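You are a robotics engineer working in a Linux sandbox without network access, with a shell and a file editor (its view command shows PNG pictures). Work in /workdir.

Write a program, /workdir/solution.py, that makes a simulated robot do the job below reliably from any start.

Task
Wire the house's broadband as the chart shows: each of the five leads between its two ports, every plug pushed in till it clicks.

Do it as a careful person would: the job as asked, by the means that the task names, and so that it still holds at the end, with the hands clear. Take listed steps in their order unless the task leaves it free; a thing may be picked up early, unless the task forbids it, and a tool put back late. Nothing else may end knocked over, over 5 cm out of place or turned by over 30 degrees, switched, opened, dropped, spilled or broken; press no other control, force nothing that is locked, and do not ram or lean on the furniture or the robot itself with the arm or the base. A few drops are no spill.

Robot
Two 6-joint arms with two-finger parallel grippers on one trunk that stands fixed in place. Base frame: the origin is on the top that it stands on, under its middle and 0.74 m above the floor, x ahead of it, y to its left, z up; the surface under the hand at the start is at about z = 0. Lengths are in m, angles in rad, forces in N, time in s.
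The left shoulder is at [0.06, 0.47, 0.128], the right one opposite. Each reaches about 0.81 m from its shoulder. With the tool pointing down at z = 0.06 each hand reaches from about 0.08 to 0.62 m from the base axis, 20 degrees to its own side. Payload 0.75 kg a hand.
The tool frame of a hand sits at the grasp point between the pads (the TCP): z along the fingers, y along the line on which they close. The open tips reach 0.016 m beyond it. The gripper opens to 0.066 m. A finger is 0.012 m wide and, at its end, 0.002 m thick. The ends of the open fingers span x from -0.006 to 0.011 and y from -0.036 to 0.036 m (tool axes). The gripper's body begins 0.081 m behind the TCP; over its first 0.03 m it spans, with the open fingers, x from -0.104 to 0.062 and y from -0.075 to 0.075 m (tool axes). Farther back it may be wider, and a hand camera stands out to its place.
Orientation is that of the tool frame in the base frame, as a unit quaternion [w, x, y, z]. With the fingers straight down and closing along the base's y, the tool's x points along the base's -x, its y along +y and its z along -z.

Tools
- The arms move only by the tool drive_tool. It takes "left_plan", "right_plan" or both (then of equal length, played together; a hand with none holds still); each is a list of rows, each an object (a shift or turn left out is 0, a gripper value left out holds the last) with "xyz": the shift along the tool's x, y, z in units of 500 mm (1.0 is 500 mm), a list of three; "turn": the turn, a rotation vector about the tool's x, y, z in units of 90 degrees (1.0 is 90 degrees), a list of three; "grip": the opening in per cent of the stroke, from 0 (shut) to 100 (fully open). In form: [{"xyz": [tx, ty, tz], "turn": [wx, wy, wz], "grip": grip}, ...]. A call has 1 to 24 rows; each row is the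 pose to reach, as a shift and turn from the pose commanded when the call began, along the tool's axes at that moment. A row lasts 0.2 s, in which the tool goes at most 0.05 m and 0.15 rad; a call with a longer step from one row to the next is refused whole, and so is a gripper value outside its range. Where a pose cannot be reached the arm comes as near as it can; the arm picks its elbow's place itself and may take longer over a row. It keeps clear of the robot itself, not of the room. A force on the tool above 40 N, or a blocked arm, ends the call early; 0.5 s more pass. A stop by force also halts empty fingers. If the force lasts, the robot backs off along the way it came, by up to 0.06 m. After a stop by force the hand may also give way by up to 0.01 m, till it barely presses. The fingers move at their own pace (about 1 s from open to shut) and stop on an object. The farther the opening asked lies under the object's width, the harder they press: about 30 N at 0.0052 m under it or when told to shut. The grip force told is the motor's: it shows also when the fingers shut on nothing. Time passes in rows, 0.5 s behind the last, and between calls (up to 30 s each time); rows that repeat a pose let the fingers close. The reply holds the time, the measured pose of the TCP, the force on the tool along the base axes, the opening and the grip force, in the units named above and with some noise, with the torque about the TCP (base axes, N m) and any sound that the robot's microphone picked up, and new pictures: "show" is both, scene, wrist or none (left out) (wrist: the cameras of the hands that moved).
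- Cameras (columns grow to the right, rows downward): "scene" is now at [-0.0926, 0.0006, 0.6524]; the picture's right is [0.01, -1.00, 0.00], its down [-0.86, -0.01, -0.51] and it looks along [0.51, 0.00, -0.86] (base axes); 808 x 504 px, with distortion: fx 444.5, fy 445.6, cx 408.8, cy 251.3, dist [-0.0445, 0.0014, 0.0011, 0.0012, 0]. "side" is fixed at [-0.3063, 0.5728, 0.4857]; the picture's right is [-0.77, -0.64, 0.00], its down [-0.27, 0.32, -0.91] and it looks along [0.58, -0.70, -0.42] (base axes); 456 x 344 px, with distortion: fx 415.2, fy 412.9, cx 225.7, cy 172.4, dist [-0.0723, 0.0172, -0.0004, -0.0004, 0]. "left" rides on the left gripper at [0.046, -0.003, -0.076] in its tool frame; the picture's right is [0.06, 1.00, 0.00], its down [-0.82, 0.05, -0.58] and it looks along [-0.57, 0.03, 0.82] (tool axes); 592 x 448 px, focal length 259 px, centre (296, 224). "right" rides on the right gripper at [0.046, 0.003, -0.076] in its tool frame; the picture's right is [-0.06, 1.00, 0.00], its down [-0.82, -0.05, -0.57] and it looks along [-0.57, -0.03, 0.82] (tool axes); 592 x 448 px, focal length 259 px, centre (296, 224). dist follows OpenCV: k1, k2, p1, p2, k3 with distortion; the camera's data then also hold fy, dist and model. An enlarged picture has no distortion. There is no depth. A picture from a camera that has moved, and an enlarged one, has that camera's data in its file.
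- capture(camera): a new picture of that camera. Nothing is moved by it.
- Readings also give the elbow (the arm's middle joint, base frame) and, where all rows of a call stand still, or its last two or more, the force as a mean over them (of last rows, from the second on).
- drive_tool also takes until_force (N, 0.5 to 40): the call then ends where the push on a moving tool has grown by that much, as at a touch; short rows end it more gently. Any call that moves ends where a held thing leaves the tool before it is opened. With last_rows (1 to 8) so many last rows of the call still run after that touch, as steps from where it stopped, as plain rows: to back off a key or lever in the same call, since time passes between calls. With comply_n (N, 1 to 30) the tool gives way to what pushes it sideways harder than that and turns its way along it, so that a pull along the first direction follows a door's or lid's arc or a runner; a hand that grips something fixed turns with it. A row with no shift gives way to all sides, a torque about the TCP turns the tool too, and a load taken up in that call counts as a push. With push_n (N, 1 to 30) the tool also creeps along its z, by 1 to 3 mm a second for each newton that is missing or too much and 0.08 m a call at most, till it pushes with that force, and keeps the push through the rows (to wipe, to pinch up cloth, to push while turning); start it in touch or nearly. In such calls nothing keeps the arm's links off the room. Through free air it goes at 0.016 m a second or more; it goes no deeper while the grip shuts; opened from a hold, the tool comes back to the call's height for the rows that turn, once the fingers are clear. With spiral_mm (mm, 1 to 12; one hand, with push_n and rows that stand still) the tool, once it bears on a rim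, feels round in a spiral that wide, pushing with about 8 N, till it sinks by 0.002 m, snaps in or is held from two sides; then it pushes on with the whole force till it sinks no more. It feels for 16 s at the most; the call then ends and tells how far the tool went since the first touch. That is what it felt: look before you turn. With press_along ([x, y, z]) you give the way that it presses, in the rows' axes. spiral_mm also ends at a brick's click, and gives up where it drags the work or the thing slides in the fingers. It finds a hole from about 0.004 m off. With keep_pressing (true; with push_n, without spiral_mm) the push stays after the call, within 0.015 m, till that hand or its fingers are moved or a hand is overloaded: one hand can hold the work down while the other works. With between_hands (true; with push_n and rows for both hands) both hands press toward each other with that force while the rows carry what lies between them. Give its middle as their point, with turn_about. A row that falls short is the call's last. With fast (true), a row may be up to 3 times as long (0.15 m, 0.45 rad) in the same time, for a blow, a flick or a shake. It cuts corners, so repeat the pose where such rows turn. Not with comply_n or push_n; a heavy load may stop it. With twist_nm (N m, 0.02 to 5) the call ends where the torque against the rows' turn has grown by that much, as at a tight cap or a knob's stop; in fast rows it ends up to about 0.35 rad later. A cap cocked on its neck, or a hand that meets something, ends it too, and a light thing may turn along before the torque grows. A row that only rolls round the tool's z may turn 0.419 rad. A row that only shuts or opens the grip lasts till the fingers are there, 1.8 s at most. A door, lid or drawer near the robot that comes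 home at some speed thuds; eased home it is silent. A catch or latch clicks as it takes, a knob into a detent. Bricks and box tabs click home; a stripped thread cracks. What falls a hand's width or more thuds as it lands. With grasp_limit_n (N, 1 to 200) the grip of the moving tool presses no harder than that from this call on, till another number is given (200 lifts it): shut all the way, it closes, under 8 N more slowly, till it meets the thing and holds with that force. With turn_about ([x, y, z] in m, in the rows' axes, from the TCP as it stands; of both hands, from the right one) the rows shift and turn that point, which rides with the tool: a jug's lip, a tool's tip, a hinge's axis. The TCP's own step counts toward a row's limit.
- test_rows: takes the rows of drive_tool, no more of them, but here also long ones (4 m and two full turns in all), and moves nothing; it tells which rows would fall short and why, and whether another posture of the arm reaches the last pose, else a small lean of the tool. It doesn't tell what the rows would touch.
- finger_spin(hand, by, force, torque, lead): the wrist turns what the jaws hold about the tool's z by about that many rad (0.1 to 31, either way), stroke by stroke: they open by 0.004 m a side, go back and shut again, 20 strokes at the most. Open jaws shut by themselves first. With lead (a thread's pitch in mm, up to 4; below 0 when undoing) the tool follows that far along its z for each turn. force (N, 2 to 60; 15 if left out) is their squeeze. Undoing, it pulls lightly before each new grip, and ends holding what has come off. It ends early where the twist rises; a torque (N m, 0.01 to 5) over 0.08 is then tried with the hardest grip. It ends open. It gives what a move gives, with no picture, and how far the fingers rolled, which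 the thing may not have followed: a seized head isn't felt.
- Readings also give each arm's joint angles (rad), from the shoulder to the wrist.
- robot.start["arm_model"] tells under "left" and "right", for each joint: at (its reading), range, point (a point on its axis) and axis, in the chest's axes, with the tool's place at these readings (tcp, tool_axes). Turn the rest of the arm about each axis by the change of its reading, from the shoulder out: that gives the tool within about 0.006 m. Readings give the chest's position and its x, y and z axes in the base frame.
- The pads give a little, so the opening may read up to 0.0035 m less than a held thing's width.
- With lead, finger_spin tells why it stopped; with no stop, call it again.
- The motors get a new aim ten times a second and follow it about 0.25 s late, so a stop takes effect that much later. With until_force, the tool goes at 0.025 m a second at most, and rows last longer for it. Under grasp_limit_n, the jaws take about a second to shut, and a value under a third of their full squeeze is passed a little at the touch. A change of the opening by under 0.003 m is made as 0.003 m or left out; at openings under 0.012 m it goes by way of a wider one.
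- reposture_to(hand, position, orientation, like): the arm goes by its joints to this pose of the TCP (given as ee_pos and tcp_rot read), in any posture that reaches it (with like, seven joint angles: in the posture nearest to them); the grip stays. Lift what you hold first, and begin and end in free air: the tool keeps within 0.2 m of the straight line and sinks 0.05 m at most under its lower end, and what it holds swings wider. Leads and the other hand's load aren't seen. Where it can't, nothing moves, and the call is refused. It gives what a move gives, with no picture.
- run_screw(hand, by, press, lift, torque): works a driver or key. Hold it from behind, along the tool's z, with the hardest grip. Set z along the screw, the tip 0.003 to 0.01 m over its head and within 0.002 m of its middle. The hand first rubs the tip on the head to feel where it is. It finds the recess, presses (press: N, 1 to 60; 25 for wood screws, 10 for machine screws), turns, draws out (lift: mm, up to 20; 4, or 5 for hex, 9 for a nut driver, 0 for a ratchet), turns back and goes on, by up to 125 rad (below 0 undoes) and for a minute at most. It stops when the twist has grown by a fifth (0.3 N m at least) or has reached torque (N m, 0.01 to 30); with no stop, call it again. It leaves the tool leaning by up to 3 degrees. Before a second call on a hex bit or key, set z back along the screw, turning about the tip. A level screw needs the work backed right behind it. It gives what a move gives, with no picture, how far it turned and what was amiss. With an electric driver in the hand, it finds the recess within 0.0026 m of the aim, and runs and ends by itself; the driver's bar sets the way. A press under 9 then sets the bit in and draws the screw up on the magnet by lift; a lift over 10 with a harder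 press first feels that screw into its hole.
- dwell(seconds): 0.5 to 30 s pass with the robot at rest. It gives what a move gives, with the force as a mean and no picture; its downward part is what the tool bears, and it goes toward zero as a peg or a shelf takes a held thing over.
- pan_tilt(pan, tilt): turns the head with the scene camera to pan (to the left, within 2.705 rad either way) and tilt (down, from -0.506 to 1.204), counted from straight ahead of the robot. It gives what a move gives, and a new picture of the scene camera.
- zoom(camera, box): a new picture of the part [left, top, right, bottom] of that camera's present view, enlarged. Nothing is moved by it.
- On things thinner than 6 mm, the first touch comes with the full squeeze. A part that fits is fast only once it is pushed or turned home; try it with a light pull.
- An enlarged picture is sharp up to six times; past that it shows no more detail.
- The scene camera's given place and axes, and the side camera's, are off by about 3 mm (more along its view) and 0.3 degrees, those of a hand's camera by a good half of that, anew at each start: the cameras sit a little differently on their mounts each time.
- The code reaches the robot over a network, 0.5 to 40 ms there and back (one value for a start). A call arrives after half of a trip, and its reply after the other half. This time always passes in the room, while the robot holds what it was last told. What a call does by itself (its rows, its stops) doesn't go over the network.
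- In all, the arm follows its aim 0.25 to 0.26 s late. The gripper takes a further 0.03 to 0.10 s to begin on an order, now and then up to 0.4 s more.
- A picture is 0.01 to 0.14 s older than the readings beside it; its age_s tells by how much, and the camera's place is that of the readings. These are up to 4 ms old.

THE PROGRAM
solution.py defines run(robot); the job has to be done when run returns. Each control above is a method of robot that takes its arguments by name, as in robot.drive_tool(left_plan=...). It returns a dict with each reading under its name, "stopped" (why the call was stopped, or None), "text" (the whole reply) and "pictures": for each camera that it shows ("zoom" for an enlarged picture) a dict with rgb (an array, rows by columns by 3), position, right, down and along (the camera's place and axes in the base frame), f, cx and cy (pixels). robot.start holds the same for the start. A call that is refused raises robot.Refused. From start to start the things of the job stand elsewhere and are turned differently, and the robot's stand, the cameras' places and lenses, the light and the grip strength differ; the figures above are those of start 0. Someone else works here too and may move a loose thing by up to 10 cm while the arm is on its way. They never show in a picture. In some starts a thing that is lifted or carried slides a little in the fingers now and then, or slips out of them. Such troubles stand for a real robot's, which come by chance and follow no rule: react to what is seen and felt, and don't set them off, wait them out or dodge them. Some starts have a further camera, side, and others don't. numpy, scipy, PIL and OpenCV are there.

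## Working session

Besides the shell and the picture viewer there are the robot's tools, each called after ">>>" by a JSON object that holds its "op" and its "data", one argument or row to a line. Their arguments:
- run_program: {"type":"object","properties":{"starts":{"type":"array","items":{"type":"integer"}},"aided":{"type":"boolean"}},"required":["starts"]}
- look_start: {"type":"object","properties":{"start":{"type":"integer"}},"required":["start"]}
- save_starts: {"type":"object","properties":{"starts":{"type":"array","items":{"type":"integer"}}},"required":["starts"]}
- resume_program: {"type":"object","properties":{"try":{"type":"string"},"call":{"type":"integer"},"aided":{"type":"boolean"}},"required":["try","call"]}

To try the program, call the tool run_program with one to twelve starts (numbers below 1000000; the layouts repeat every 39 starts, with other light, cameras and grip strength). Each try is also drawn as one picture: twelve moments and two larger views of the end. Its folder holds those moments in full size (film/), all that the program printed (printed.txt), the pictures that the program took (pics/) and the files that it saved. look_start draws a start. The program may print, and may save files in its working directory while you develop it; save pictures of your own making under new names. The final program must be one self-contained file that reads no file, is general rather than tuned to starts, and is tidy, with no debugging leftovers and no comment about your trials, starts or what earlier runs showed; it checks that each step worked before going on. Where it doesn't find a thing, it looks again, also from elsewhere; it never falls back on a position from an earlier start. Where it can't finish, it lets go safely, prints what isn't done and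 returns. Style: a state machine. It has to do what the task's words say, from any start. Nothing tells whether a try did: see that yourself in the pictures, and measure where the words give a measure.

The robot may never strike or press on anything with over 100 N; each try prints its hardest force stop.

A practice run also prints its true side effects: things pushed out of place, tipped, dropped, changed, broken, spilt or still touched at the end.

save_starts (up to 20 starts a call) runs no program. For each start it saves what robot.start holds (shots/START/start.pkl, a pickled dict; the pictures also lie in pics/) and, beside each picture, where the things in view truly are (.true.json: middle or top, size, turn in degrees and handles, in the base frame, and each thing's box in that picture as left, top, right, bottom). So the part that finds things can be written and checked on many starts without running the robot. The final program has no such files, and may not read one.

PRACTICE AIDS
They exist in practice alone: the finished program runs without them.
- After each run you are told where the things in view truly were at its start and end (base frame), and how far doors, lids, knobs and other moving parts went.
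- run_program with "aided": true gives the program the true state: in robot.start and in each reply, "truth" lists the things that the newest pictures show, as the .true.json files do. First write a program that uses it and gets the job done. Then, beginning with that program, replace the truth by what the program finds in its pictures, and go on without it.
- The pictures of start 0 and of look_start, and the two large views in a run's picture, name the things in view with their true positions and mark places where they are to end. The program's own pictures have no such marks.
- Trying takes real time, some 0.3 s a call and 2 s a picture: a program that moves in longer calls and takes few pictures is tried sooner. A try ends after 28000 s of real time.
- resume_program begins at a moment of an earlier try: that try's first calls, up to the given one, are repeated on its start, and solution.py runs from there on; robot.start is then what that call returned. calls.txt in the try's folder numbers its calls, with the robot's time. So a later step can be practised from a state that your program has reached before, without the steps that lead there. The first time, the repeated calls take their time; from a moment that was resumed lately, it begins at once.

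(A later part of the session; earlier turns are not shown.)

```bash
cd /workdir && cat src/f_plan.py
```

```text
# ---------------------------------------------------- choosing what to do next

LEANS = np.array([30, 25, 35, 20, 40, 45]) * DEG  # of a hand that brings a plug to its port
STEEP_LEANS = np.array([10, 0]) * DEG
SLEEVE_END = 0.03  # how far behind a plug its cord can first be taken
HANGING = 0.11     # taken so far behind its plug, a leg hangs free and untwists
BEND = 48          # at this point of its course, a lead has the middle of the bend that it keeps by itself
CLEAR_BY = 0.052   # how far the hand comes and goes along its fingers, so as to pass the plugs in the ports
HOVER = 0.072      # from how far back along its fingers it first looks at what it is to take
NEAREST = 0.03     # how far before the robot's middle a lead has to lie to be taken
CARRY_HEIGHT = 0.088


def grasp_pose(lean):
    """The tool in a plug's frame, with the finger ends just above the table and behind the boot's front."""
    corners = FINGER_TIP @ tool_turn(lean).T
    return pose((-6.7 * MM - corners[:, 0].max(), 0, -4.8 * MM - corners[:, 2].min()), tool_turn(lean))


def ahead(T, distance):
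    return T @ pose((distance, 0, 0))


@dataclass
class Hook:
    """Where a lead's end runs over a leg of another lead and then under it, like a link of a chain,
    or lies across its own other leg."""
    colour: str        # of that leg
    leg: np.ndarray    # a frame along that leg
    side: int          # the side of the leg on which the end would lie free
    pivot: np.ndarray  # about which place the end is to swing


@dataclass
class End:
    """A loose end of a lead."""
    colour: str
    port: str
    plug: np.ndarray    # its pose, if it shows
    course: np.ndarray  # the cord, from the plug on
    cost: float
    under: dict = None  # for each other lead: the points of the course at which that one lies on top
    hook: Hook = None

    def spot_at(self, k):
        """A frame like a plug's at this point of the course."""
        return flat_pose(*self.course[k], CORD_RADIUS, heading(self.course[k - 1] - self.course[k + 3]))

    def covered(self):
        """The points of the course at which any other lead lies on top."""
        return np.array(sorted(itertools.chain(*self.under.values())), int)


@dataclass
class Step:
    """One errand: an arm takes a lead's end, to wire it, lay it elsewhere or draw it out from under others,
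    or takes its bend, to turn the whole lead over."""
    errand: str
    end: End
    spot: np.ndarray  # what the fingers take: the plug's frame, or a like one on its cord
    behind: float     # how far behind the plug that is
    cost: float = 0
    slant: float = 0  # to turn a lead over: the way in which its legs lie from the spot; they are laid the other way
    arm: Arm = None
    grasp: np.ndarray = None


class Planner:
    """Weighs the errands that the table offers."""

    def __init__(self, arms, board, chart):
        self.arms, self.board, self.chart = arms, board, chart
        self.table, self.ends, self.leads, self.wired = None, [], {}, set()
        self.tried = []                            # the port and the spot of each errand so far
        self.overturned = dict.fromkeys(chart, 0)  # how often a lead's plugs were found the wrong way up

    def next_step(self, table):
        self.table = table
        self.leads = {colour: table.hanging(colour) if self.begun(colour) else table.maps[colour]
                      for colour in self.chart}
        self.ends = [end for colour in self.chart for end in self.loose_ends(colour)]
        self.find_crossings()
        turns = self.order_costs()
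        hooked = {colour for end in self.ends if end.hook for colour in (end.colour, end.hook.colour)}
        steps = [step for end in self.ends for step in self.steps_for(
            end, 8 if end.hook else end.cost + turns.get(end.colour, 0) + 20 * (end.colour in hooked))]
        steps.sort(key=lambda step: step.cost)
        trace("survey", survey=table, steps=steps)
        best = None
        for step in steps:
            if best and step.cost >= best.cost:
                break
            if self.choose_grasp(step):
                if step.errand != "wire":
                    step.cost += (self.draw_for if step.errand == "draw" else self.place_for)(step, inv(step.grasp))[0]
                if step.cost < (best.cost if best else np.inf):
                    best = step
        if best:
            self.tried.append((best.end.port, best.spot[:2, 3].copy()))
            self.overturned[best.end.colour] *= best.behind < HANGING
        return best

    def on_board(self, points):
        return move(inv(self.board), points)

    def lying(self, x, y, yaw):
        """The pose of a plug on the table, from its place and heading in the board's frame."""
        return self.board @ flat_pose(x, y, LYING_HEIGHT - PORT_HEIGHT, yaw)

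    def begun(self, colour):
        return bool(self.wired & set(self.chart[colour]))

    def other_port(self, end):
        return next(name for name in self.chart[end.colour] if name != end.port)

    # How the leads lie

    def course_from(self, colour, port):
        return self.table.follow(colour, port_pose(self.board, port)[:3, 3], yaw_of(self.board) + np.pi)

    def loose_plugs(self, colour):
        return [plug for plug in self.table.plugs[colour] if plug.score > (0.7 if colour == "grey" else 0.6)
                and self.table.at(self.table.open, move(plug.T, BOOT.mean(0))) > 0.5][:2]

    def lies_overturned(self, colour):
        """Whether a whole lead lies the wrong way up."""
        plain = sum(plug.overturned for plug in self.loose_plugs(colour))
        return not self.begun(colour) and (plain == 2 or self.overturned[colour] > 1)

    def loose_ends(self, colour):
        ports = self.chart[colour]
        free = [port for port in ports if port not in self.wired]
        plugs = [plug.T for plug in self.loose_plugs(colour)][:len(free)]
        ends = [(plug, self.table.follow(colour, plug[:3, 3], yaw_of(plug) + np.pi)) for plug in plugs]
        if len(free) == 1:
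            ends.append((None, self.course_from(colour, ports[1 - ports.index(free[0])])[::-1]))
        elif free and len(plugs) < 2:
            course = ends[0][1] if ends else self.table.whole_course(colour)
            ends += [(None, course[::-1]), (None, course)][:2 - len(plugs)]
        for k, (plug, course) in enumerate(ends):
            if len(free) == 1:
                yield End(colour, free[0], plug, course, 4 * (plug is None))
            elif len(course) > 8:
                # A lead is best begun with the plug that draws its loop open, which leaves the other one in the clear.
                end = flat_pose(*course[0], 0, heading(course[0] - course[8]))
                rest = ends[1 - k][1][:1] if len(plugs) == 2 else course
                bend = np.diff(np.unwrap(heading(np.diff(course, axis=0).T))).sum()  # over pi where the legs cross
                outward = np.sign(bend if abs(bend) > np.pi else (course[0] - rest.mean(0)) @ end[:2, 1])
                port = ports[int(outward < 0)]
                opening = outward * (PORTS[port] - self.on_board(end[:3, 3])[1])
                short = (PORTS[ports[0]] - PORTS[ports[1]] - 0.07) / 2 - opening
                cost = 4 * (plug is None) + np.clip(short, 0, 0.03) / 0.02 + np.clip(-opening, 0, 0.12) / 0.02
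                # On its tether, the other plug has to come within reach of an arm that gets to its port.
                farthest = self.lying(-0.1, PORTS[port] - outward * 0.255, -outward * 0.85)
                cost += 4 * (not self.handy(self.takers(ports[int(outward > 0)]), [farthest]))
                yield End(colour, port, plug, course, cost)

    def find_crossings(self):
        """Notes where each end lies under other leads, and which ends are hooked through one another."""
        cords = {colour: np.vstack([np.ones((1, 2))] + [end.course for end in self.ends if end.colour == colour]
                                   + [self.course_from(colour, port) for port in self.wired & set(ports)])
                 for colour, ports in self.chart.items()}
        for end in self.ends:
            end.under = {other: [k for k in self.table.hidden_by(other, end.colour, end.course)
                                 if norm(cords[other] - end.course[k]).min() < 9 * MM] for other in cords}
        for end, other in itertools.permutations([end for end in self.ends if not self.begun(end.colour)], 2):
            under, crossed = (min(ks, default=0) for ks in (end.under[other.colour], other.under[end.colour]))
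            over = norm(end.course[:under + 1] - other.course[crossed])
            straight = all(norm(course[k] - course[0]) > 0.8 * k * CORD_STEP
                           for course, k in ((end.course, under), (other.course, crossed)))
            if straight and over.min() < 9 * MM and over.argmin() < under - 2:
                leg = flat_pose(*other.course[0], LYING_HEIGHT, heading(other.course[0] - other.course[crossed]))
                side = -np.sign((end.course[0] - other.course[0]) @ leg[:2, 1])
                end.hook = Hook(other.colour, leg, side, end.course[under])
        for end in self.ends:
            course, (over, under) = end.course, self.table.own_crossing(end.course) or (0, 0)
            if under < over:
                end.under[end.colour] = [under]
            elif over < under and not self.begun(end.colour):
                leg = flat_pose(*course[-1], LYING_HEIGHT, heading(course[-1] - course[under - 4]))
                side = -np.sign((course[0] - course[under]) @ leg[:2, 1])
                end.hook = Hook(end.colour, leg, side, course[(over + under) // 2])

    # The order of the leads

    def hindrance(self, first, later):
        """How much a lead, hanging from its two ports, will be in the way of one that is wired after it."""
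        left, right = (PORTS[name] for name in self.chart[first])
        half, along = (left - right) / 2, np.linspace(-1, 1, 101)
        loop = np.c_[-0.034 - (0.215 - 0.42 * half) * (1 - np.abs(along) ** (0.24 / half)), right + half * (1 + along)]
        left, right = (PORTS[name] for name in self.chart[later])
        cost = any(right < PORTS[name] < left for name in self.chart[first]) * (0.093 / (left - right)) ** 2
        cost += 3 * any(end.under[later] for end in self.ends if end.colour == first)
        for end in self.ends:
            if end.colour == later and end.plug is not None:
                x, y, _ = self.on_board(move(end.plug, GRASPED))
                inside = x > np.interp(y, loop[:, 1], loop[:, 0])
                cost += np.exp(-(norm(loop - (x, y)).min() / 0.035) ** 2) + 0.3 * inside
        return cost

    def order_costs(self):
        """For each lead that is not begun: the cost of beginning it next. Begun ones are to be finished first."""
        waiting = [colour for colour in self.chart if not self.begun(colour)]
        pairs = {pair: self.hindrance(*pair) for pair in itertools.permutations(waiting, 2)}
        totals = {order: sum(pairs[pair] for pair in itertools.combinations(order, 2))
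                  for order in itertools.permutations(waiting)}
        return {colour: 22 + 5 * (min(totals[order] for order in totals if order[0] == colour) - min(totals.values()))
                for colour in waiting}

    # Where to take a lead

    def steps_for(self, end, cost):
        course, covered, overturned, steps = end.course, end.covered(), self.overturned[end.colour] > 1, []
        if end.plug is not None:
            steps += [Step("wire", end, end.plug, 0, 30 * bool(end.hook)), Step("lay", end, end.plug, 0, 1.5),
                      Step("lay", end, ahead(end.plug, -SLEEVE_END), SLEEVE_END, 1.7)]
        for k in range(9, min(46, len(course) - 4), 2):
            spot = end.spot_at(k)
            steps.append(Step("draw", end, spot, k * CORD_STEP, 3 + k / 20) if (covered < k).any() else
                         Step("lay", end, spot, k * CORD_STEP, 1.5 + (k / 14) ** 2))
        for step in steps:
            step.cost += cost + 12 * (overturned and step.behind < HANGING)
            step.cost += 10 * (step.errand != "draw") * bool(end.under[end.colour] or self.lies_overturned(end.colour))
        if self.lies_overturned(end.colour):
            for k, arm in itertools.product(range(BEND - 13, min(BEND + 3, len(course) - 4), 3), self.arms):
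                spot = end.spot_at(k)
                slant = heading((course.mean(0) - course[k]) @ spot[:2, :2])
                steps.append(Step("turn", end, spot, k * CORD_STEP, 6 + abs(k + 2 - BEND) / 2, slant, arm))
        high, low = self.other_leads(end.colour, False), self.other_leads(end.colour, True)
        weights = self.table.at(self.table.low, course[covered]) if len(covered) else 0
        # A loose lead that lies on top would be dragged along, and is better taken away first.
        dragged = min((min(points) for colour, points in end.under.items() if points and not self.begun(colour)),
                      default=np.inf)
        steps = [step for step in steps if step.spot[0, 3] > NEAREST]
        for step in steps:
            step.cost += 25 * (dragged * CORD_STEP < step.behind + 0.05)
            step.cost += 25 * (step.errand == "turn" and any(end.under[other] for other in HUES if other != end.colour))
            # A cord that lies across just behind the fingers would be lifted too.
            beyond = covered * CORD_STEP - step.behind
            lifted = (weights * (beyond >= 0) * (2 - beyond / 0.04).clip(0, 1)).max(initial=0)
            step.cost += 8 * lifted * (step.errand != "draw")
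            step.cost += 10 * self.crowding(high if step.behind else low, step.spot)
            step.cost += sum(0.5 + 4 * (norm(at - step.spot[:2, 3]) < 12 * MM)
                             for name, at in self.tried if name == end.port)
        return steps

    def other_leads(self, colour, lying):
        """A map of the other leads; if lying, the cords that hang high from their ports count for little."""
        return np.max([lead * (self.table.low if lying and self.begun(other) else 1)
                       for other, lead in self.leads.items() if other != colour], 0).astype(np.float32)

    def crowding(self, others, spot, margin=0):
        """About how many cords lie where the fingers would come down on this spot."""
        points = grid(np.arange(-20 - margin, 2 + margin), np.arange(-14 - margin, 15 + margin), [0]) * MM
        return float(self.table.at(others, move(spot, points)).mean() / 0.2)

    def crossings(self, others, start, end):
        """About how many cords lie across the straight way between two poses."""
        points = np.linspace(start[:3, 3], end[:3, 3], int(norm((end - start)[:2, 3]) / MM) + 1)
        return float(self.table.at(others, points).sum() / 7)

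    def hand_is_clear(self, tool):
        """Whether the hand, on its way down to this pose, keeps off the table, the board and the plugs in it."""
        x, y, z = self.on_board(np.vstack([move(behind_tool(tool, back), HAND) for back in (0, 0.015, 0.03)])).T
        hit = (y > BOARD_ENDS[0]) & (y < BOARD_ENDS[1]) & np.where(z < -0.033, x > -0.023, (x > -0.004) & (z < 0.036))
        for port in self.wired:
            hit |= (x > -0.038) & (np.abs(z) < 0.01) & (np.abs(y - PORTS[port]) < 0.01)
        return not hit.any() and move(tool, BODY)[:, 2].min() > 0.01

    def port_ease(self, arm, port, grasp):
        seat = port_pose(self.board, port)
        return arm.ease(seat @ grasp, ahead(seat, -0.05) @ grasp)

    def takers(self, port):
        """The arms and grasps with which a plug is easily brought to this port."""
        return [(arm, grasp) for arm in self.arms for grasp in map(grasp_pose, LEANS[[0, 3, 4]])
                if self.port_ease(arm, port, grasp) > 0.3]

    @staticmethod
    def handy(takers, rests):
        """Whether one of the takers reaches a plug in all of these poses, with a little to spare."""
        return any(arm.ease(*(pose((0.012, -0.016 * arm.sign, 0)) @ rest @ grasp for rest in rests),
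                            *(behind_tool(rest @ grasp, HOVER + 0.01) for rest in rests)) > 0.35
                   for arm, grasp in takers)

    def choose_grasp(self, step):
        """Gives the step the arm and the lean that suit it best; tells whether any do."""
        choices, port = [], step.end.port
        leans = STEEP_LEANS if step.errand == "turn" else np.r_[LEANS, STEEP_LEANS] if step.behind else LEANS
        for arm, (rank, lean) in itertools.product([step.arm] if step.arm else self.arms, enumerate(leans)):
            grasp = grasp_pose(lean)
            tool = step.spot @ grasp
            ease = self.hand_is_clear(tool) and arm.ease(tool, behind_tool(tool, CLEAR_BY))
            if step.errand == "wire" and ease:
                ease = min(ease, self.port_ease(arm, port, grasp))
            far = behind_tool(tool, HOVER)
            if ease > 0.3 and arm.ease(far, above(far, 0.04)):
                lever = abs(port_pose(self.board, port)[1, 3] - arm.chain.points[0][1])
                choices.append((1 - ease + 0.05 * rank + lever, arm, grasp))
        if choices:
            _, step.arm, step.grasp = min(choices, key=lambda choice: choice[0])
        return bool(choices)

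    # Where to bring a lead

    def slack(self, step, point):
        """How much cord is to spare between a lead's wired end and the fingers at this point."""
        other = self.other_port(step.end)
        used = norm(port_pose(self.board, other)[:3, 3] - point) if other in self.wired else 0
        return LEAD_LENGTH - step.behind - used

    def carry_height(self, step, *tools):
        """The height at which the step's plug hangs free, as far as the arm and the cord allow it over these poses."""
        for height in np.arange(step.behind + 0.04, CARRY_HEIGHT, -0.01):
            raised = [above(tool, height) for tool in tools]
            if step.arm.ease(*raised) and all(self.slack(step, tool[:3, 3]) > 0.07 for tool in raised):
                return height
        return CARRY_HEIGHT

    def draw_for(self, step, held):
        """Where to draw a cord along the table for its plug to come out from under other leads.
        Gives the cost and the tool's pose there."""
        covered, others = step.end.covered(), self.other_leads(step.end.colour, False)
        last = covered[covered * CORD_STEP < step.behind].max()
        pivot, best = step.end.course[last], (np.inf, step.spot @ inv(held))
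        for turn, length in grid(np.arange(-60, 61, 30) * DEG, np.arange(0.04, 0.21, 0.04)):
            there = ahead(step.spot @ pose(turn=(0, 0, turn)), -length)
            drawn = norm(there[:2, 3] - pivot) - (step.behind - last * CORD_STEP)
            cost = abs(last * CORD_STEP + 0.05 - drawn) / 0.04 + abs(turn)
            cost += 2 * self.crossings(others, step.spot, there)
            tool = there @ inv(held)
            if (drawn > 0.02 and cost < best[0] and self.slack(step, there[:3, 3]) > 0.05
                    and step.arm.ease(tool, above(tool, 0.09)) > 0.2):
                best = cost, tool
        return best

    def places_to_unhook(self, step, others):
        """Places across the leg of the other lead, from where the plug's cord passes under that lead only."""
        leg, side, pivot = step.end.hook.leg, step.end.hook.side, step.end.hook.pivot
        for x, y in grid(np.arange(-0.16, 0.13, 0.01), side * np.array([0.028, 0.036, 0.044])):
            at = move(leg, (x, y, 0))
            place = flat_pose(*at, heading(unit(at[:2] - pivot) + leg[:2, 0]))
            if self.on_board(at)[0] < -0.07 and (at[:2] - pivot) @ leg[:2, 0] > 0.03:
                drawn = norm(at[:2] - pivot) - norm(step.end.course[0] - pivot)
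                yield abs(drawn) / 0.03 + 5 * self.crowding(others, place, 8), [place]

    def places_to_turn(self, step, others):
        """Places with room for a whole lead."""
        room = grid(np.arange(-0.26, 0.05, 0.015), np.arange(-0.06, 0.07, 0.015), [0])
        taken_up = blur(60 * others + 40 * ~(self.table.open & (self.table.before > 0.035)), 8)
        for x, y, yaw in grid(np.arange(0.1, 0.42, 0.03), np.arange(-0.42, 0.43, 0.03), np.arange(-75, 76, 15) * DEG):
            place = flat_pose(x, y, LYING_HEIGHT, yaw)
            if ahead(place, -step.behind)[0, 3] > NEAREST:
                cost = self.table.at(taken_up, move(place, room)).mean()
                yield cost + abs(yaw) + norm(step.end.course[0] - (x, y)) / 0.2, [place]

    def places_by_port(self, step, others):
        """Clear places before the board: for each its cost, and how the plug may come to lie there."""
        end, other = step.end, self.other_port(step.end)
        outward, tied = np.sign(PORTS[end.port] - PORTS[other]), other in self.wired
        now = self.on_board(ahead(step.spot, step.behind)[:3, 3])[:2]
        middle = self.on_board([*end.course[:43][-1], 0])[:2]
        near = BEND + 6 if tied else 36
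        pivots = [self.on_board([*end.course[k], 0])[:2] for k in end.covered()[:1] if k < near]
        over = [self.leads[colour] for colour, points in end.under.items() if min(points, default=near) < near]
        bend = end.course[:BEND + 1][-1]
        leg = flat_pose(*bend, 0, heading(step.spot[:2, 3] - bend))
        for x, y in grid(-np.arange(0.085, 0.31, 0.015), PORTS[end.port] + np.arange(-0.27, 0.28, 0.015)):
            span = outward * (y - PORTS[other])
            # Once it is let go, the springy cord turns the plug outward by about this angle.
            sprung = min(max(tied * (2.4 * span - 5.2 * x - 0.37), outward * heading((x, y) - middle) - 0.14), 1.2)
            place = self.lying(x, y, 0.7 * outward * sprung)
            taken = ahead(place, -step.behind)
            if taken[0, 3] < NEAREST or from_robot(taken[:3, 3]) < 0.6 * step.behind:
                continue
            if tied and (span < 0.06 or np.hypot(x, span) > 0.35 or self.slack(step, taken[:3, 3]) < 0.08):
                continue
            cost = 5 * self.crowding(others, ahead(place, 0.005), 12)
            cost += norm(now - (x, y)) / 0.2 + abs(y - PORTS[end.port]) / 0.4
            cost += 0.4 * self.crossings(others, step.spot, taken)
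            cost += 0.8 * self.crossings(others, place, ahead(taken, -0.08))
            cost += sum(norm(at - place[:2, 3]) < 0.03 for name, at in self.tried if name == end.port)
            cost += max(np.hypot(x, span) - 0.29, 0) / 0.01 if tied else max(outward * (now[1] - y), 0) / 0.04
            cost += 4 * sum(self.crossings(lead, step.spot, taken) for lead in over)  # it would wind round these
            cost += sum(max(0.08 - ((x, y) - pivot) @ unit(now - pivot), 0) / 0.01 for pivot in pivots)
            along, aside, _ = move(inv(leg), taken[:3, 3])  # brought back past its bend, the leg would fold
            cost += max(0.07 - 0.3 * step.behind - np.hypot(max(along, 0), aside / 2), 0) / 0.005
            yield cost, [place, place @ pose(turn=(0, 0, outward * (0.3 * sprung + 0.15)))]

    def place_for(self, step, held):
        """A place for the step's plug, if possible one from where an arm can take it to its port.
        Gives its cost and the tool's pose there; where there is none, the pose where it was taken."""
        places, makeshift = ((self.places_to_turn, 2) if step.errand == "turn" else
                             (self.places_to_unhook, 0) if step.end.hook else (self.places_by_port, 12))
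        height = step.behind + 0.03 if step.errand == "turn" else CARRY_HEIGHT
        takers, best = self.takers(step.end.port), (np.inf, step.spot @ inv(held))
        for cost, rests in sorted(places(step, self.other_leads(step.end.colour, False)), key=lambda entry: entry[0]):
            if cost >= best[0]:
                break
            tool = ahead(rests[0], -step.behind) @ pose(turn=(0, 0, step.slant)) @ inv(held)
            if self.hand_is_clear(tool) and step.arm.ease(tool, above(tool, height)) > 0.3:
                best = min(best, (cost + makeshift * (not self.handy(takers, rests)), tool), key=lambda entry: entry[0])
        return best
```

```bash
cd /workdir && cat src/g_job.py
```

```text
# -------------------------------------------------------------------- the job

HEAD_POSES = [(0, 1.05), (0.3, 1.05), (-0.3, 1.05), (0, 0.85), (0, 1.2)]  # pan and tilt, tried in this order
ENTERED = 4.5 * MM  # a tip that has got so deep is past the port's rim
WIGGLE = 0.12 * MM  # for each newton of push
MOST_ROUNDS = 60


def righted(T, share):
    """A plug's pose without its roll and with this share of its pitch, turned about the place where it is grasped."""
    pitch = -np.arcsin(T[2, 0])
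    pitch *= share * (abs(pitch) > 6 * DEG)
    return flat_pose(*move(T, GRASPED), yaw_of(T)) @ pose(turn=(0, pitch, 0)) @ pose(-GRASPED)


class Job:
    """The state machine. Each state does its part, checks it and gives the next state."""

    def __init__(self, robot):
        self.robot, self.head = robot, Head(robot)
        self.arms = [Arm(robot, "left"), Arm(robot, "right")]
        self.board = self.plan = self.step = self.arm = self.upright = self.held = self.beyond = None
        self.rounds = self.attempts = self.troubles = 0

    def run(self):
        state = self.clear_view
        while state:
            trace("state", state.__name__)
            try:
                state = state()
            except (Trouble, self.robot.Refused) as trouble:
                print(f"{state.__name__}: {trouble}")
                trace("trouble", state.__name__, str(trouble).split(";")[0])
                state = self.after_trouble(state)
        if self.plan is None:
            print("Not done: no lead is wired.")
            return
        for colour, ports in self.plan.chart.items():
            for port in set(ports) - self.plan.wired:
                print(f"Not done: the {colour} lead is not in {port}.")

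    def after_trouble(self, state):
        """The state that follows one that failed."""
        self.troubles += 1
        if self.step is None or self.troubles > 7:
            return None
        return {self.recover: self.let_go, self.lay_down: self.put_back, self.put_back: self.let_go,
                self.let_go: self.withdraw, self.withdraw: self.withdraw}.get(state, self.recover)

    # Getting to know the place

    def clear_view(self):
        for arm in self.arms:
            arm.park()
        return self.find_board

    def find_board(self):
        for pan, tilt in HEAD_POSES:
            self.head.turn(pan, tilt)
            self.board = find_board(self.head.zoom(grid([0.33, 0.53], [-0.42, 0.38], [PORT_HEIGHT])))
            if self.board is not None:
                trace("board", self.board[:3, 3], yaw_of(self.board))
                return self.read_chart
        raise Trouble("the ports were not found")

    def read_chart(self):
        corners = move(self.board, grid([CHART_BEHIND], [-0.36, 0.24], [-0.03, 0.32]))
        for pan, tilt in HEAD_POSES:
            self.head.turn(pan, tilt - 0.15)
            chart = read_chart(self.head.zoom(corners), self.board)
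            if chart:
                self.plan = Planner(self.arms, self.board, chart)
                return self.calibrate
        raise Trouble("the chart could not be read")

    def calibrate(self):
        """Each hand looks at its fingers and at the ports, to learn how it lies beside its readings."""
        spread = np.r_[[8 * MM] * 3, 2 * DEG, 2 * DEG, 3 * DEG]
        for arm in self.arms:
            middle = PORTS["LAN 2"] + 0.01 if arm.sign > 0 else (PORTS["ROOM 2"] + PORTS["ROOM 3"]) / 2
            fingers = arm.find_fingers()
            for back, aside in ((0.12, 0), (0.15, 0.02), (0.10, 0.01)):
                place = self.board @ pose((-back, middle + arm.sign * aside, 0.045), tool_turn(25 * DEG))
                arm.go(place)
                fingers = fingers or arm.find_fingers()
                view, hidden = arm.look(move(self.board, [0, middle, 0]), 1.8)
                fit = sight_ports(view, hidden, arm.camera, self.board, PORTS, spread)
                if fingers and fit.share() > 0.8 and fit.agree.sum() > 200:
                    break
            else:
                arm.park()
                raise Trouble(f"the {arm.side} hand did not see the ports")
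            arm.correct(view, self.board @ inv(fit.T))
            trace("calibrated", arm.side, np.r_[arm.offset, rotvec(arm.twist)], view=view, fits=[fit])
            arm.park()
        return self.survey

    def survey(self):
        """Looks at the table and the ports, and chooses the next errand."""
        plan, self.step = self.plan, None
        self.rounds, self.troubles = self.rounds + 1, 0
        for pan, tilt in HEAD_POSES:
            self.head.turn(pan, tilt)
            table = Survey([self.head.zoom(grid(self.board[0, 3] - [0.42, 0], ys, [0, PORT_HEIGHT]))
                            for ys in ([-0.52, 0.03], [-0.03, 0.52])], self.board)
            for colour, ports in plan.chart.items():
                for port in plan.wired & set(ports):
                    if table.shows_plug(colour, port_pose(self.board, port)) < 0.1:
                        print(f"survey: the {colour} plug has come out of {port}")
                        plan.wired.remove(port)
            if len(plan.wired) == len(PORTS):
                trace("survey", survey=table)
                return None
            if self.rounds > MOST_ROUNDS:
                raise Trouble("too many tries")
            self.step = plan.next_step(table)
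            if self.step:
                self.arm = self.step.arm
                trace("step", self.step.end.colour, self.step.end.port, self.arm.side, self.step.errand + "hook" * bool(self.step.end.hook), self.step.behind)
                return self.hover
        raise Trouble("no loose end of a lead was found within reach")

    # Taking a lead

    def see_spot(self, reach, heights):
        """Looks for what the step takes, within reach of where it is expected, and corrects its pose.
        It may lie higher by these heights, along the line on which the head camera saw it.
        Tells whether a plug's contacts face the hand."""
        arm, step, colour = self.arm, self.step, self.step.end.colour
        seen_ahead = step.behind * (step.behind <= SLEEVE_END)
        expected = ahead(step.spot, seen_ahead)
        view, hidden = arm.look(move(expected, GRASPED), 3.2)
        arm.white = np.median(view.rgb[hidden < 0.5], 0)
        tones = Tones(view, arm.white, (inv(view.T) @ expected)[2, 3], hidden)
        ray, found = (self.head.view.T - expected)[:3, 3], []
        for height in heights:
            T = inv(view.T) @ pose(ray * height / ray[2]) @ expected
            if step.behind > SLEEVE_END:
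                (score, T), contacts = find_cord(tones, T, colour, reach), True
                trace("cord", score, difference(expected, view.T @ T), view=view)
            else:
                score, fit, contacts = find_lying(tones, T, colour, reach)
                trace("plug", score, contacts, fit.share(), difference(expected, view.T @ fit.T), view=view, fits=[fit])
                score, T = ((score + fit.share()) / 2 + 0.2 * contacts) * (fit.share() > 0.5), fit.T
            found.append((score, contacts, view.T @ T))
            if contacts and score > (0.72 if step.behind > SLEEVE_END else 0.95):
                break
        score, contacts, spot = max(found, key=lambda entry: entry[0])
        if score < (0.45 if step.behind > SLEEVE_END else 0.6):
            raise Trouble(f"the {colour} lead is not where it was seen")
        if spot[2, 3] < -3 * MM:
            ray = (view.T - spot)[:3, 3]
            spot = pose(ray * (CORD_RADIUS - spot[2, 3]) / ray[2]) @ spot
        spots = [righted(ahead(spot, -seen_ahead), share) for share in (1, 0.6, 0.3, 0)]
        fit_for_hand = [T for T in spots if self.plan.hand_is_clear(T @ step.grasp)
                        and arm.ease(T @ step.grasp, behind_tool(T @ step.grasp, HOVER)) > 0.1]
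        if not fit_for_hand and norm((spots[-1] - step.spot)[:3, 3]) > 0.012:
            raise Trouble(f"the hand cannot get at the {colour} lead")
        step.spot = (fit_for_hand + spots[-1:])[0]
        return contacts

    def hover(self):
        """Looks at the lead from above. A plug that is the wrong way up is laid anew, for its cord to turn it back."""
        step = self.step
        far = behind_tool(step.spot @ step.grasp, HOVER)
        self.arm.go(above(far, 0.04), far, opening=0.044)
        self.upright = self.see_spot(0.02, [0, 0.015, 0.03, 0.045])
        if not self.upright and step.errand == "wire":
            step.errand = "lay"
            self.plan.overturned[step.end.colour] += 1
            trace("overturned")
        return self.descend

    def descend(self):
        """The fingers go down shut, so that no cord above gets between them, and open just over what they take."""
        arm, step = self.arm, self.step
        arm.go(behind_tool(step.spot @ step.grasp, HOVER), opening=0.002)
        arm.settle(behind_tool(step.spot @ step.grasp, 0.021), 4 * MM, pace=0.012)
        arm.grip(0.026)
        self.see_spot(0.008, [0])
        deeper = max(3 * MM - step.spot[2, 3], -5 * MM) if step.behind else 0
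        opening, halts = (0.015, [(15, 1.6), (4, 5), (0, 9)]) if step.behind else (0.021, [(15, 1.6), (0, 2.2)])
        for distance, tolerance in np.array(halts) * MM:
            target = behind_tool(above(step.spot, deeper) @ step.grasp, distance)
            error = arm.settle(target, tolerance, pace=0.004, opening=opening) @ step.spot[:3, :3]
            trace("down", np.r_[error, 0, 0, 0], arm.force)
            if (np.abs(error) > (9 * MM if step.behind else [4 * MM, 3 * MM, 4.5 * MM + distance / 3])).any():
                raise Trouble("the fingers did not get down beside the lead")
            if step.behind and distance < 0.01 and arm.force[2] > FIRM_TOUCH:
                arm.go(arm.tool)
                break
        return self.grasp

    def grasp(self):
        arm, step = self.arm, self.step
        arm.grip(0)
        trace("width", arm.width)
        least, most = ((0.0015, 0.007 if step.behind == SLEEVE_END else 0.0042) if step.behind else
                       (0.009, 0.0145 if self.upright else 0.018))
        if not least < arm.width < most:
            raise Trouble("the fingers did not close on the lead alone")
        if step.behind and arm.colour_held(step.end.colour) != step.end.colour:
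            raise Trouble("the fingers have closed on another lead")
        error = difference(step.spot, arm.tool @ inv(step.grasp))
        self.held = inv(step.grasp) @ pose((-error[0], 0, -error[2]))
        return self.draw_out if step.errand == "draw" else self.lift

    def draw_out(self):
        """Draws the cord along the table, so that its plug slips out from under the other leads."""
        there = self.plan.draw_for(self.step, self.held)[1]
        self.arm.go(above(self.arm.tool, 0.008), above(there, 0.01), pace=0.01)
        return self.let_go

    def see_held(self, view):
        """Finds anew how the plug sits in the fingers."""
        arm = self.arm
        if arm.width < 0.009:
            raise Trouble("the plug has slipped out of the fingers")
        T = inv(arm.camera) @ self.held
        fit, contacts = find_held(Tones(view, arm.white, T[2, 3]), T)
        trace("held", contacts, fit.share(), difference(inv(self.step.grasp), arm.camera @ fit.T), view=view, fits=[fit])
        if not contacts or fit.share() < 0.7:
            raise Trouble("the plug does not show in the fingers as it should")
        self.held = arm.camera @ fit.T
        ends = move(inv(self.held), FINGER_TIP)[:, 0]
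        lean = np.arcsin(self.held[2, 0])
        if ends.max() > -MM or ends.min() < -0.026 or not 12 * DEG < lean < 54 * DEG:
            raise Trouble("the plug has slid too far in the fingers")

    def lift(self):
        arm, step = self.arm, self.step
        drawn = pose(-0.03 * (step.behind > SLEEVE_END) * step.spot[:3, 0]) @ behind_tool(arm.tool, 0.016)
        clear = behind_tool(drawn, CLEAR_BY - 0.016)
        arm.go(drawn, clear, above(clear, max(CARRY_HEIGHT - (clear @ self.held)[2, 3], 0)), pace=0.015)
        if step.errand != "wire":
            return self.lay_down
        self.see_held(arm.look(move(arm.tool @ self.held, CONTACTS), 3.5)[0])
        return self.carry

    def lower_to(self, tool):
        """Lays the held lead on the table. A plug that hangs from its cord is drawn backward as it comes down."""
        arm, step = self.arm, self.step
        if arm.width < 0.0012:
            raise Trouble("the lead has slipped out of the fingers")
        here = above(arm.tool, tool[2, 3] - arm.tool[2, 3])
        leg = step.behind * rot((0, 0, -step.slant)) @ (tool @ self.held)[:3, 0]
        parts, least = ((1.2, 0.9, 0.6), step.behind + 0.02) if step.errand == "turn" else ((0.6,), CARRY_HEIGHT)
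        there = next((T for T in (pose(part * leg) @ tool for part in parts) if arm.ease(above(T, least))), tool)
        height = self.plan.carry_height(step, here, there) - LYING_HEIGHT
        trace("lay", tool[:3, 3], height)
        touching = above(tool, -move(tool, FINGER_TIP)[:, 2].min())
        turn = yaw_of(there @ self.held) - yaw_of(here @ self.held)  # the wrist turns by way of straight ahead
        halfway = pose((here + there)[:3, 3] / 2, rot((0, 0, turn / 2)) @ here[:3, :3])
        arm.go(*(above(T, height) for T in (here, halfway, there)), above(touching, 0.014), pace=0.018)
        for gap in (0.01, 0.007) if step.behind else (0.008, 0.004):
            if arm.force[2] < FIRM_TOUCH / 2:
                arm.go(above(touching, gap), pace=0.004)
        return self.let_go

    def lay_down(self):
        return self.lower_to(self.plan.place_for(self.step, self.held)[1])

    def put_back(self):
        return self.lower_to(self.step.spot @ inv(self.held))

    # Plugging it in

    def tip_error(self):
        """Where the held plug's tip lies in the frame of its port."""
        return difference(port_pose(self.board, self.step.end.port), self.arm.tool @ self.held @ TIP)

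    def carry(self):
        arm, port = self.arm, port_pose(self.board, self.step.end.port)
        tip = inv(self.held @ TIP)
        via = above(ahead(port, -0.035), CARRY_HEIGHT - PORT_HEIGHT)
        clear = min(-0.035 - move(inv(port), (arm.tool @ self.held @ TIP)[:3, 3])[0], 0)
        arm.go(pose(port[:3, 0] * clear) @ arm.tool, via @ tip, ahead(port, -0.026) @ tip, pace=0.022)
        self.attempts = 0
        self.sight(4 * MM, needed=True)
        return self.line_up

    def sight(self, spread, needed=False):
        """Sees the held plug and its port in one picture, and corrects the poses of both.
        Unless a new sight of the port is needed, the last one holds where the plug hides it."""
        arm, port = self.arm, self.step.end.port
        view, hidden = arm.look(move(arm.tool @ self.held, CONTACTS + [0, 0, 0.004]), 3.5)
        self.see_held(view)
        hidden = np.maximum(hidden, plug_mask(view, inv(arm.camera) @ self.held))
        fit = sight_ports(view, hidden, arm.camera, self.board, [port], np.r_[[spread] * 3, [spread / 0.25] * 3])
        if fit.agree.sum() >= (24 if needed else 16) and fit.share() > 0.6:
            arm.correct(view, self.board @ inv(fit.T))
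        elif needed:
            raise Trouble(f"{port} is not in sight")
        trace("sight", fit.agree.sum(), fit.share(), self.tip_error(), view=view, fits=[fit])

    def line_up(self):
        """Brings the tip up to the port. What it is off by at each halt is allowed for at the next."""
        arm, port = self.arm, port_pose(self.board, self.step.end.port)
        self.attempts += 1
        self.beyond = np.zeros(6)
        for gap in (0.009, 0.003):
            arm.go(stepped(ahead(port, -gap), self.beyond) @ inv(self.held @ TIP), pace=gap / 3 + MM)
            error = self.tip_error() * [0, 1, 1, 1, 1, 1]
            trace("at" if gap > 0.005 else "try", self.tip_error())
            self.beyond -= 0.6 * error.clip(-1.5 * MM, 1.5 * MM)
            if gap > 0.005:
                self.sight(1.2 * MM)
        return self.enter if np.abs(error[:3]).max() < 2 * MM and np.abs(error[3:]).max() < 2 * DEG else self.back_off

    def press(self, advance, force, wiggle=0.0):
        """Aims the tip this much deeper into the port and presses; a wiggle frees it from the port's walls."""
        port, tip = port_pose(self.board, self.step.end.port), self.held @ TIP
        middle = stepped(ahead(port, max(self.tip_error()[0] + advance, 1.5 * MM)), self.beyond)
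        around = [middle @ pose((0, -self.arm.sign * wiggle * np.sin(angle), 0.6 * wiggle * np.cos(angle)))
                  for angle in np.arange(0, 360, 45) * DEG if wiggle]
        self.arm.press([T @ inv(tip) for T in around + [middle]], tip[:3, 3], force * port[:3, 0])

    def enter(self):
        """Slides the tip into the port, with a light push once it is there."""
        self.arm.clicked = False
        for force, wiggle in ((0, 0), (2, 0), (4.5, 0), (7, 0), (6, 1.5 * MM), (8, 2.5 * MM)):
            self.press(2.5 * MM, force, wiggle)
            trace("in", force, self.tip_error(), self.arm.force)
            if self.tip_error()[0] > ENTERED:
                return self.push_home
        return self.back_off

    def push_home(self):
        """Pushes harder and harder till the plug clicks."""
        arm = self.arm
        self.press(3 * MM, 8)
        for advance, force in itertools.product((MM, 2.5 * MM), (12, 15, 18, 21, 24, 27)):
            if arm.clicked or self.tip_error()[0] < ENTERED or arm.width < 0.009:
                break
            with suppress(Stopped):
                self.press(advance, force, force * WIGGLE)
            trace("push", force, self.tip_error(), arm.force, arm.aim_lost, arm.clicked)
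        arm.relax()
        trace("relaxed", self.tip_error(), arm.force, arm.clicked)
        return self.seated if arm.clicked else self.back_off

    def back_off(self):
        """Draws the plug out for another try. One that bears the pull has latched after all."""
        arm, inward = self.arm, self.board[:3, 0]
        for force in (1, 2, 3, 4, 5, 7, 9):
            if self.tip_error()[0] > ENTERED:
                self.press(-2 * MM, -force, 1.5 * MM)
                trace("pull", force, self.tip_error(), arm.force)
        if self.tip_error()[0] > ENTERED:
            arm.relax()
            print(f"back_off: the plug is fast in {self.step.end.port}, but no click was heard")
            return self.seated
        arm.go(pose(inward * (-0.022 - self.tip_error()[0])) @ arm.tool, pace=0.004)
        trace("back", self.tip_error())
        if self.attempts == 4:
            raise Trouble(f"the plug did not go into {self.step.end.port}")
        self.sight(1.5 * MM)
        return self.line_up

    def seated(self):
        self.plan.wired.add(self.step.end.port)
        self.plan.overturned[self.step.end.colour] = 0
        return self.let_go

    # Getting clear

    def let_go(self):
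        self.arm.grip(0.021)
        self.held = None
        return self.withdraw

    def withdraw(self):
        """The hand rises toward the board, so that a cord which has caught on a finger goes slack and drops off."""
        arm = self.arm
        outward = (arm.tool[:3, 3] - arm.chain.points[1]) * [1, 1, 0]
        up = pose(unit(outward) * max(0.23 - norm(outward), 0)) @ above(arm.tool, max(0.09 - arm.tool[2, 3], 0))
        room = max(-0.06 - move(inv(self.board), up[:3, 3])[0], 0)
        tops = [above(pose(part * room * self.board[:3, 0]) @ up, max(height - up[2, 3], 0))
                for height in (0.19, 0.14) for part in (0.6, 0.3, 0)]
        arm.go(up, next((top for top in tops if arm.ease(top)), up), pace=0.015)
        arm.park()
        return self.survey

    def recover(self):
        """After a step that failed: empty fingers go back the way they came; a held lead is to be laid down."""
        arm = self.arm
        arm.relax()
        if self.held is None or arm.width < 0.0012:
            arm.grip(0.021)
            arm.go(behind_tool(arm.tool, np.clip(0.07 - arm.tool[2, 3], 0, CLEAR_BY)), pace=0.01)
            return self.let_go
        back = min(-0.06 - move(inv(self.board), (arm.tool @ self.held)[:3, 3])[0], 0)
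        arm.go(pose(self.board[:3, 0] * back) @ arm.tool, pace=0.01)
        return self.lay_down


def run(robot):
    Job(robot).run()
```

```bash
cd /workdir/dev && cat rp.py tr.py sub.py build.py sum.py top.py few.py; ls ../runs | tail -30; diff -u src_067/f_plan.py ../src/f_plan.py | head -0
```

```text
# replay the planner on the head pictures of any run: rp.py RUN_startS idx,...
from tp import *
CH={'grey':['LINE','WAN'],'blue':['LAN 3','ROOM 1'],'green':['LAN 1','ROOM 2'],'yellow':['LAN 4','ROOM 3'],'red':['LAN 2','ROOM 4']}
def heads(run):
    P=[]
    for f in sorted(glob.glob(f'/workdir/runs/{run}/pics/*_zoom.json'),key=lambda f:int(f.split('/')[-1].split('_')[0])):
        if json.load(open(f))['position'][2]>0.55: P.append((int(f.split('/')[-1].split('_')[0]),f[:-5]))
    return P,[(a[1],b[1]) for a,b in zip(P,P[1:]) if b[0]==a[0]+1]
BC={}
def state(run,k):
    P,S=heads(run);n=int(run.split('start')[1])
    if run not in BC: BC[run]=find_board(View(loadpic(P[0][1])))
    board=BC[run];st=pickle.load(open(f'/workdir/shots/{n%39 if n%39<27 else 0}/start.pkl','rb'))
    rb=types.SimpleNamespace(start=st);pl=Planner([Arm(rb,'left'),Arm(rb,'right')],board,CH)
    T=Survey([View(loadpic(f)) for f in S[k]],board)
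    pl.wired={p for c in CH for p in CH[c] if T.shows_plug(c,port_pose(board,p))>0.5}
    loose=sum(p.score>.7 and T.at(T.open,move(p.T,BOOT.mean(0)))>.5 for p in T.plugs['grey'])
    if loose>=2: pl.wired-={'LINE','WAN'}
    elif loose==1 and 'WAN' in pl.wired: pl.wired-={'LINE'}
    return pl,T
def show(pl,T):
    box={}
    G['trace']=lambda tag,*a,steps=(),**k:box.update(steps=steps) if tag=='survey' else None
    s=pl.next_step(T);print('wired',len(pl.wired))
    for e in pl.ends:
        if any(e.under.values()): print('  end',e.colour,e.port,'plug' if e.plug is not None else '-',len(e.course),'cost %.1f'%e.cost,{c:[int(min(v)),int(max(v))] for c,v in e.under.items() if v},'hook'*bool(e.hook))
    print('  ',' | '.join('%s>%s %s%d %.1f'%(t.end.colour[:4],t.end.port,t.errand,t.behind*1000,t.cost) for t in sorted([t for t in box['steps'] if t.arm],key=lambda t:t.cost)[:8]))
    if s:
        print('  =>',s.end.colour,s.end.port,s.errand,s.behind,s.arm.side,'from',s.spot[:2,3],round(yaw_of(s.spot)/DEG),end=' ')
        if s.errand!='wire':
            c,t=(pl.place_for if s.errand!='draw' else pl.draw_for)(s,inv(s.grasp));t=t@inv(s.grasp);print('to',t[:2,3],round(yaw_of(t)/DEG),'cost %.1f'%c,end='')
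        print()
    return s
if __name__=='__main__':
    np.set_printoptions(precision=3)
    for k in eval('['+sys.argv[2]+']'): print(k,end=' ');show(*state(sys.argv[1],k))
import pickle,time,re
np.set_printoptions(precision=2,suppress=True,linewidth=250)
LOG=open('log.txt','w');NS=[0];NOW=[0.]
def _f(a):
    if isinstance(a,np.ndarray) and a.shape==(6,): return '['+' '.join('%.1f'%v for v in np.r_[a[:3]*1000,a[3:]/DEG])+']'
    if isinstance(a,(float,np.floating)): return '%.3g'%a
    return str(a)
def trace(tag,*a,view=None,fits=(),survey=None,steps=(),**k):
    s=''
    if tag=='nudge':
        print('      %.1f nudge'%NOW[0],*['['+' '.join('%.1f'%v for v in x*1000)+']' for x in a],file=LOG,flush=True);return
    if view is not None:
        im=np.ascontiguousarray(view.rgb[...,::-1].astype(np.uint8))
        for fit in fits:
            px=view.pixels(move(fit.T,fit.table[:,:3]))
            for p,v,g in zip(px,fit.visible,fit.agree):
                if abs(p).max()<5000: cv2.circle(im,(int(p[0]*8),int(p[1]*8)),8,(0,255,0) if g else (255,0,255) if v else (255,128,0),-1,cv2.LINE_AA,3)
        NS[0]+=1;s='s%03d'%NS[0];cv2.imwrite('%s_%s.jpg'%(s,tag),im,[1,80])
    if survey is not None:
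        im=np.zeros(survey.places.shape,np.float32)
        for j,t in enumerate(survey.tones):
            m=sample(t.view.rgb,t.view.pixels(move(inv(t.view.T),survey.places)))
            use=(survey.source==j)|((survey.source<0)&t.view.inside(t.view.pixels(move(inv(t.view.T),survey.places))))
            im[use]=m[use]
        im=np.ascontiguousarray(im[::-1,::-1,::-1].astype(np.uint8))
        P=lambda p:(int((survey.ys[-1]-p[1])*1000),int((survey.xs[-1]-p[0])*1000))
        for c,ps in survey.plugs.items():
            for p in ps:
                cv2.line(im,P(move(p.T,[.013,0,0])),P(move(p.T,[.03,0,0])),(255,0,255),1);cv2.putText(im,'%d'%(p.score*100),P(move(p.T,[.04,0,0])),0,.35,(0,0,0),1)
        for t in steps[:14]:
            if t.behind: cv2.circle(im,P(t.spot[:3,3]),2,(255,255,255),-1)
        NS[0]+=1;s='s%03d'%NS[0];cv2.imwrite('%s_%s.jpg'%(s,tag),im[90:,60:-60],[1,85])
        a=[' | '.join('%s>%s %s%d %.1f'%(t.end.colour[:4],t.end.port,t.errand,t.behind*1000,t.cost) for t in steps[:12])]
    print(('' if tag in('state','step','trouble') else '   ')+'%.1f'%NOW[0],tag,*map(_f,a),s,file=LOG,flush=True)
_note=Arm.note
def _n(self,reply):
    _note(self,reply);NOW[0]=reply['time_s']
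    for l in reply['text'].split('\n'):
        if not re.match(r'(left_|right_|time_s|chest|head p|left joints|right joints|stops so|stopped in|$)',l) and NOW[0]>0: trace('text',l[:200])
Arm.note=_n
_go=Arm.go
def _g(self,*t,**k):
    q0=self.q;r=_go(self,*t,**k);c=self.chain
    q=c.inverse(self.read,self.q);qt=c.inverse(self.as_read(t[-1]),self.q);qa=c.inverse(self.aim,self.q)
    if q is not None and qt is not None and qa is not None:
        F=lambda x:'['+' '.join('%.0f'%v for v in x*1000)+']'
        print('      %.1f go'%NOW[0],self.side[0],'moved',F(q-q0),'err',F(q-qt),'lead',F(qa-q),'tcp',F((self.tool-t[-1])[:3,3]),'q',np.round(q,2),file=LOG,flush=True)
    return r
Arm.go=_g

def _dump(name):
    f=globals()[name]
    def g(tones,*a):
        v=tones.view
        pickle.dump(dict(name=name,png=cv2.imencode('.png',v.rgb.astype(np.uint8))[1],f=v.f,centre=v.centre,T=v.T,hidden=None if tones.hidden is None else cv2.imencode('.png',tones.hidden.astype(np.uint8))[1],white=WH[0],args=a),open('s%03d.pkl'%(NS[0]+1),'wb'))
        return f(tones,*a)
    globals()[name]=g
WH=[0];_ti=Tones.__init__
def _t(self,view,white,*a): WH[0]=white;_ti(self,view,white,*a)
Tones.__init__=_t
for n in ('find_lying','find_held','find_cord'): _dump(n)
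_ns=Planner.next_step
def _x(self,table):
    pickle.dump(dict(views=[dict(png=cv2.imencode('.png',t.view.rgb.astype(np.uint8))[1],f=t.view.f,centre=t.view.centre,T=t.view.T) for t in table.tones],board=self.board,chart=self.chart,wired=self.wired,tried=self.tried,cal=[(a.offset,a.twist) for a in self.arms]),open('s%03d.pkl'%(NS[0]+1),'wb'))
    return _ns(self,table)
Planner.next_step=_x
def sub(f,a,b):
    f={'a':'a_geom','b':'b_board','c':'c_plug','s':'d_survey','e':'e_arm','j':'f_job','p':'f_plan','g':'g_job'}.get(f,f)
    f=f if '/' in f else f'/workdir/src/{f}.py'
    s=open(f).read();assert s.count(a)==1,(f,a,s.count(a));open(f,'w').write(s.replace(a,b))
def rep(f,start,end,new):
    f={'a':'a_geom','b':'b_board','c':'c_plug','s':'d_survey','e':'e_arm','p':'f_plan','g':'g_job'}.get(f,f);f=f'/workdir/src/{f}.py'
    s=open(f).read();assert s.count(start)==1,(start,s.count(start));a=s.index(start);b=s.index(end,a+len(start)) if end else len(s);open(f,'w').write(s[:a]+new+s[b:])
import sys,glob,re
final='--final' in sys.argv
parts=[open(f).read() for f in sorted(glob.glob('/workdir/src/*.py'))]
extra=[open('/workdir/dev/'+f).read() for f in sys.argv[1:] if f[0]!='-']
s=''.join(parts)
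if final:
    s=''.join(l for l in s.splitlines(True) if not l.strip().startswith('trace('))
    assert 'trace' not in s
elif not any('def trace' in e for e in extra): s+='\n\ndef trace(*a,**k): pass\n'
s+=''.join('\n\n'+e for e in extra)
compile(s,'solution.py','exec')
open('/workdir/solution.py','w').write(s)
import sys,glob,re,os,collections
for run in sorted(glob.glob(f'/workdir/runs/{sys.argv[1]}_*'),key=lambda r:int(r.split('start')[-1])):
    L=open(run+'/log.txt').read().split('\n');out=[];cur=None
    for l in L:
        m=re.match(r'([\d.]+) step (\w+) (.*) (left|right) (\w+) ?(\S*)',l)
        if m: cur=[f"{float(m[1]):.0f}:{m[2][:3]}>{m[3].replace(' ','').replace('ROOM','R').replace('LAN','L')}{m[4][0]}"+('*%s%d'%(m[5],1000*float(m[6] or 0)) if m[5] not in('False','wire') else '')];out.append(cur)
        elif cur is None:
            if 'trouble' in l: out.append([l])
        elif 'overturned' in l: cur.append('OVER')
        elif ' try [' in l: cur.append('t')
        elif re.search(r' in [\d.]+ \[',l): cur.append('i')
        elif ' push ' in l: cur.append('p')
        elif ' relaxed ' in l and 'True' in l: cur.append('P')
        elif 'trouble' in l: cur.append('!'+l.split()[2]+':'+l.split()[-1])
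        elif 'stopped stopped' in l and 'sank' not in l: cur.append('S')
    n=sum('P' in c for c in out)
    print(run.split('_')[-1],n,'of',len(out),'|',' '.join(c[0]+'='+''.join(c[1:]) for c in out if len(sys.argv)>2 or not re.fullmatch('ti+p*P',''.join(c[1:]))))
# top-down montage from the head zooms of any run: top.py RUN_startS idx,idx [x0 x1 y0 y1]
import sys,glob,json,cv2,numpy as np
from mont import mont
run=sys.argv[1];P=[]
for f in sorted(glob.glob(f'/workdir/runs/{run}/pics/*_zoom.json'),key=lambda f:int(f.split('/')[-1].split('_')[0])):
    d=json.load(open(f));n=int(f.split('/')[-1].split('_')[0])
    if d['position'][2]>0.55: P.append((n,f,d))
S=[(a,b) for a,b in zip(P,P[1:]) if b[0]==a[0]+1]
x0,x1,y0,y1=map(float,sys.argv[3:7]) if len(sys.argv)>3 else (0,.52,-.45,.45)
def top(pair,res=1e-3):
    X,Y=np.meshgrid(np.arange(x1,x0,-res),np.arange(y1,y0,-res),indexing='ij');p=np.stack([X,Y,X*0+.006],-1)
    out=np.zeros(X.shape+(3,),np.uint8);best=np.zeros(X.shape)
    for n,f,d in pair:
        im=cv2.imread(f[:-4]+'png');q=(p-d['position'])@np.array([d['right'],d['down'],d['along']]).T
        u=(d['f']*q[...,0]/q[...,2]+d['cx']).astype('f4');v=(d['f']*q[...,1]/q[...,2]+d['cy']).astype('f4')
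        m=np.minimum(np.minimum(u,im.shape[1]-u),np.minimum(v,im.shape[0]-v));w=cv2.remap(im,u,v,cv2.INTER_CUBIC)
        out[m>best]=w[m>best];best=np.maximum(best,m)
    return out
sel=[k for k in eval('['+sys.argv[2]+']') if -len(S)<=k<len(S)]
cols=1 if len(sel)==1 else 2 if len(sel)<=4 else 3 if len(sel)<=9 else 4
res=(y1-y0)/(1560/max(cols,1.5))
cv2.imwrite('/workdir/dev/v/m.png',mont([top(S[k],res) for k in sel],cols,1,[f'{k} #{S[k][0][0]}' for k in sel]));print(len(S),'surveys')
MOST_ROUNDS=2
065_start39
065_start52
065_start53
065_start54
065_start55
065_start56
065_start58
065_start59
065_start60
065_start62
065_start64
065_start65
066_start178
066_start42
066_start46
066_start47
066_start57
066_start63
067_start27
067_start28
067_start29
067_start30
067_start31
067_start32
067_start33
067_start34
067_start35
067_start36
067_start37
067_start38
```

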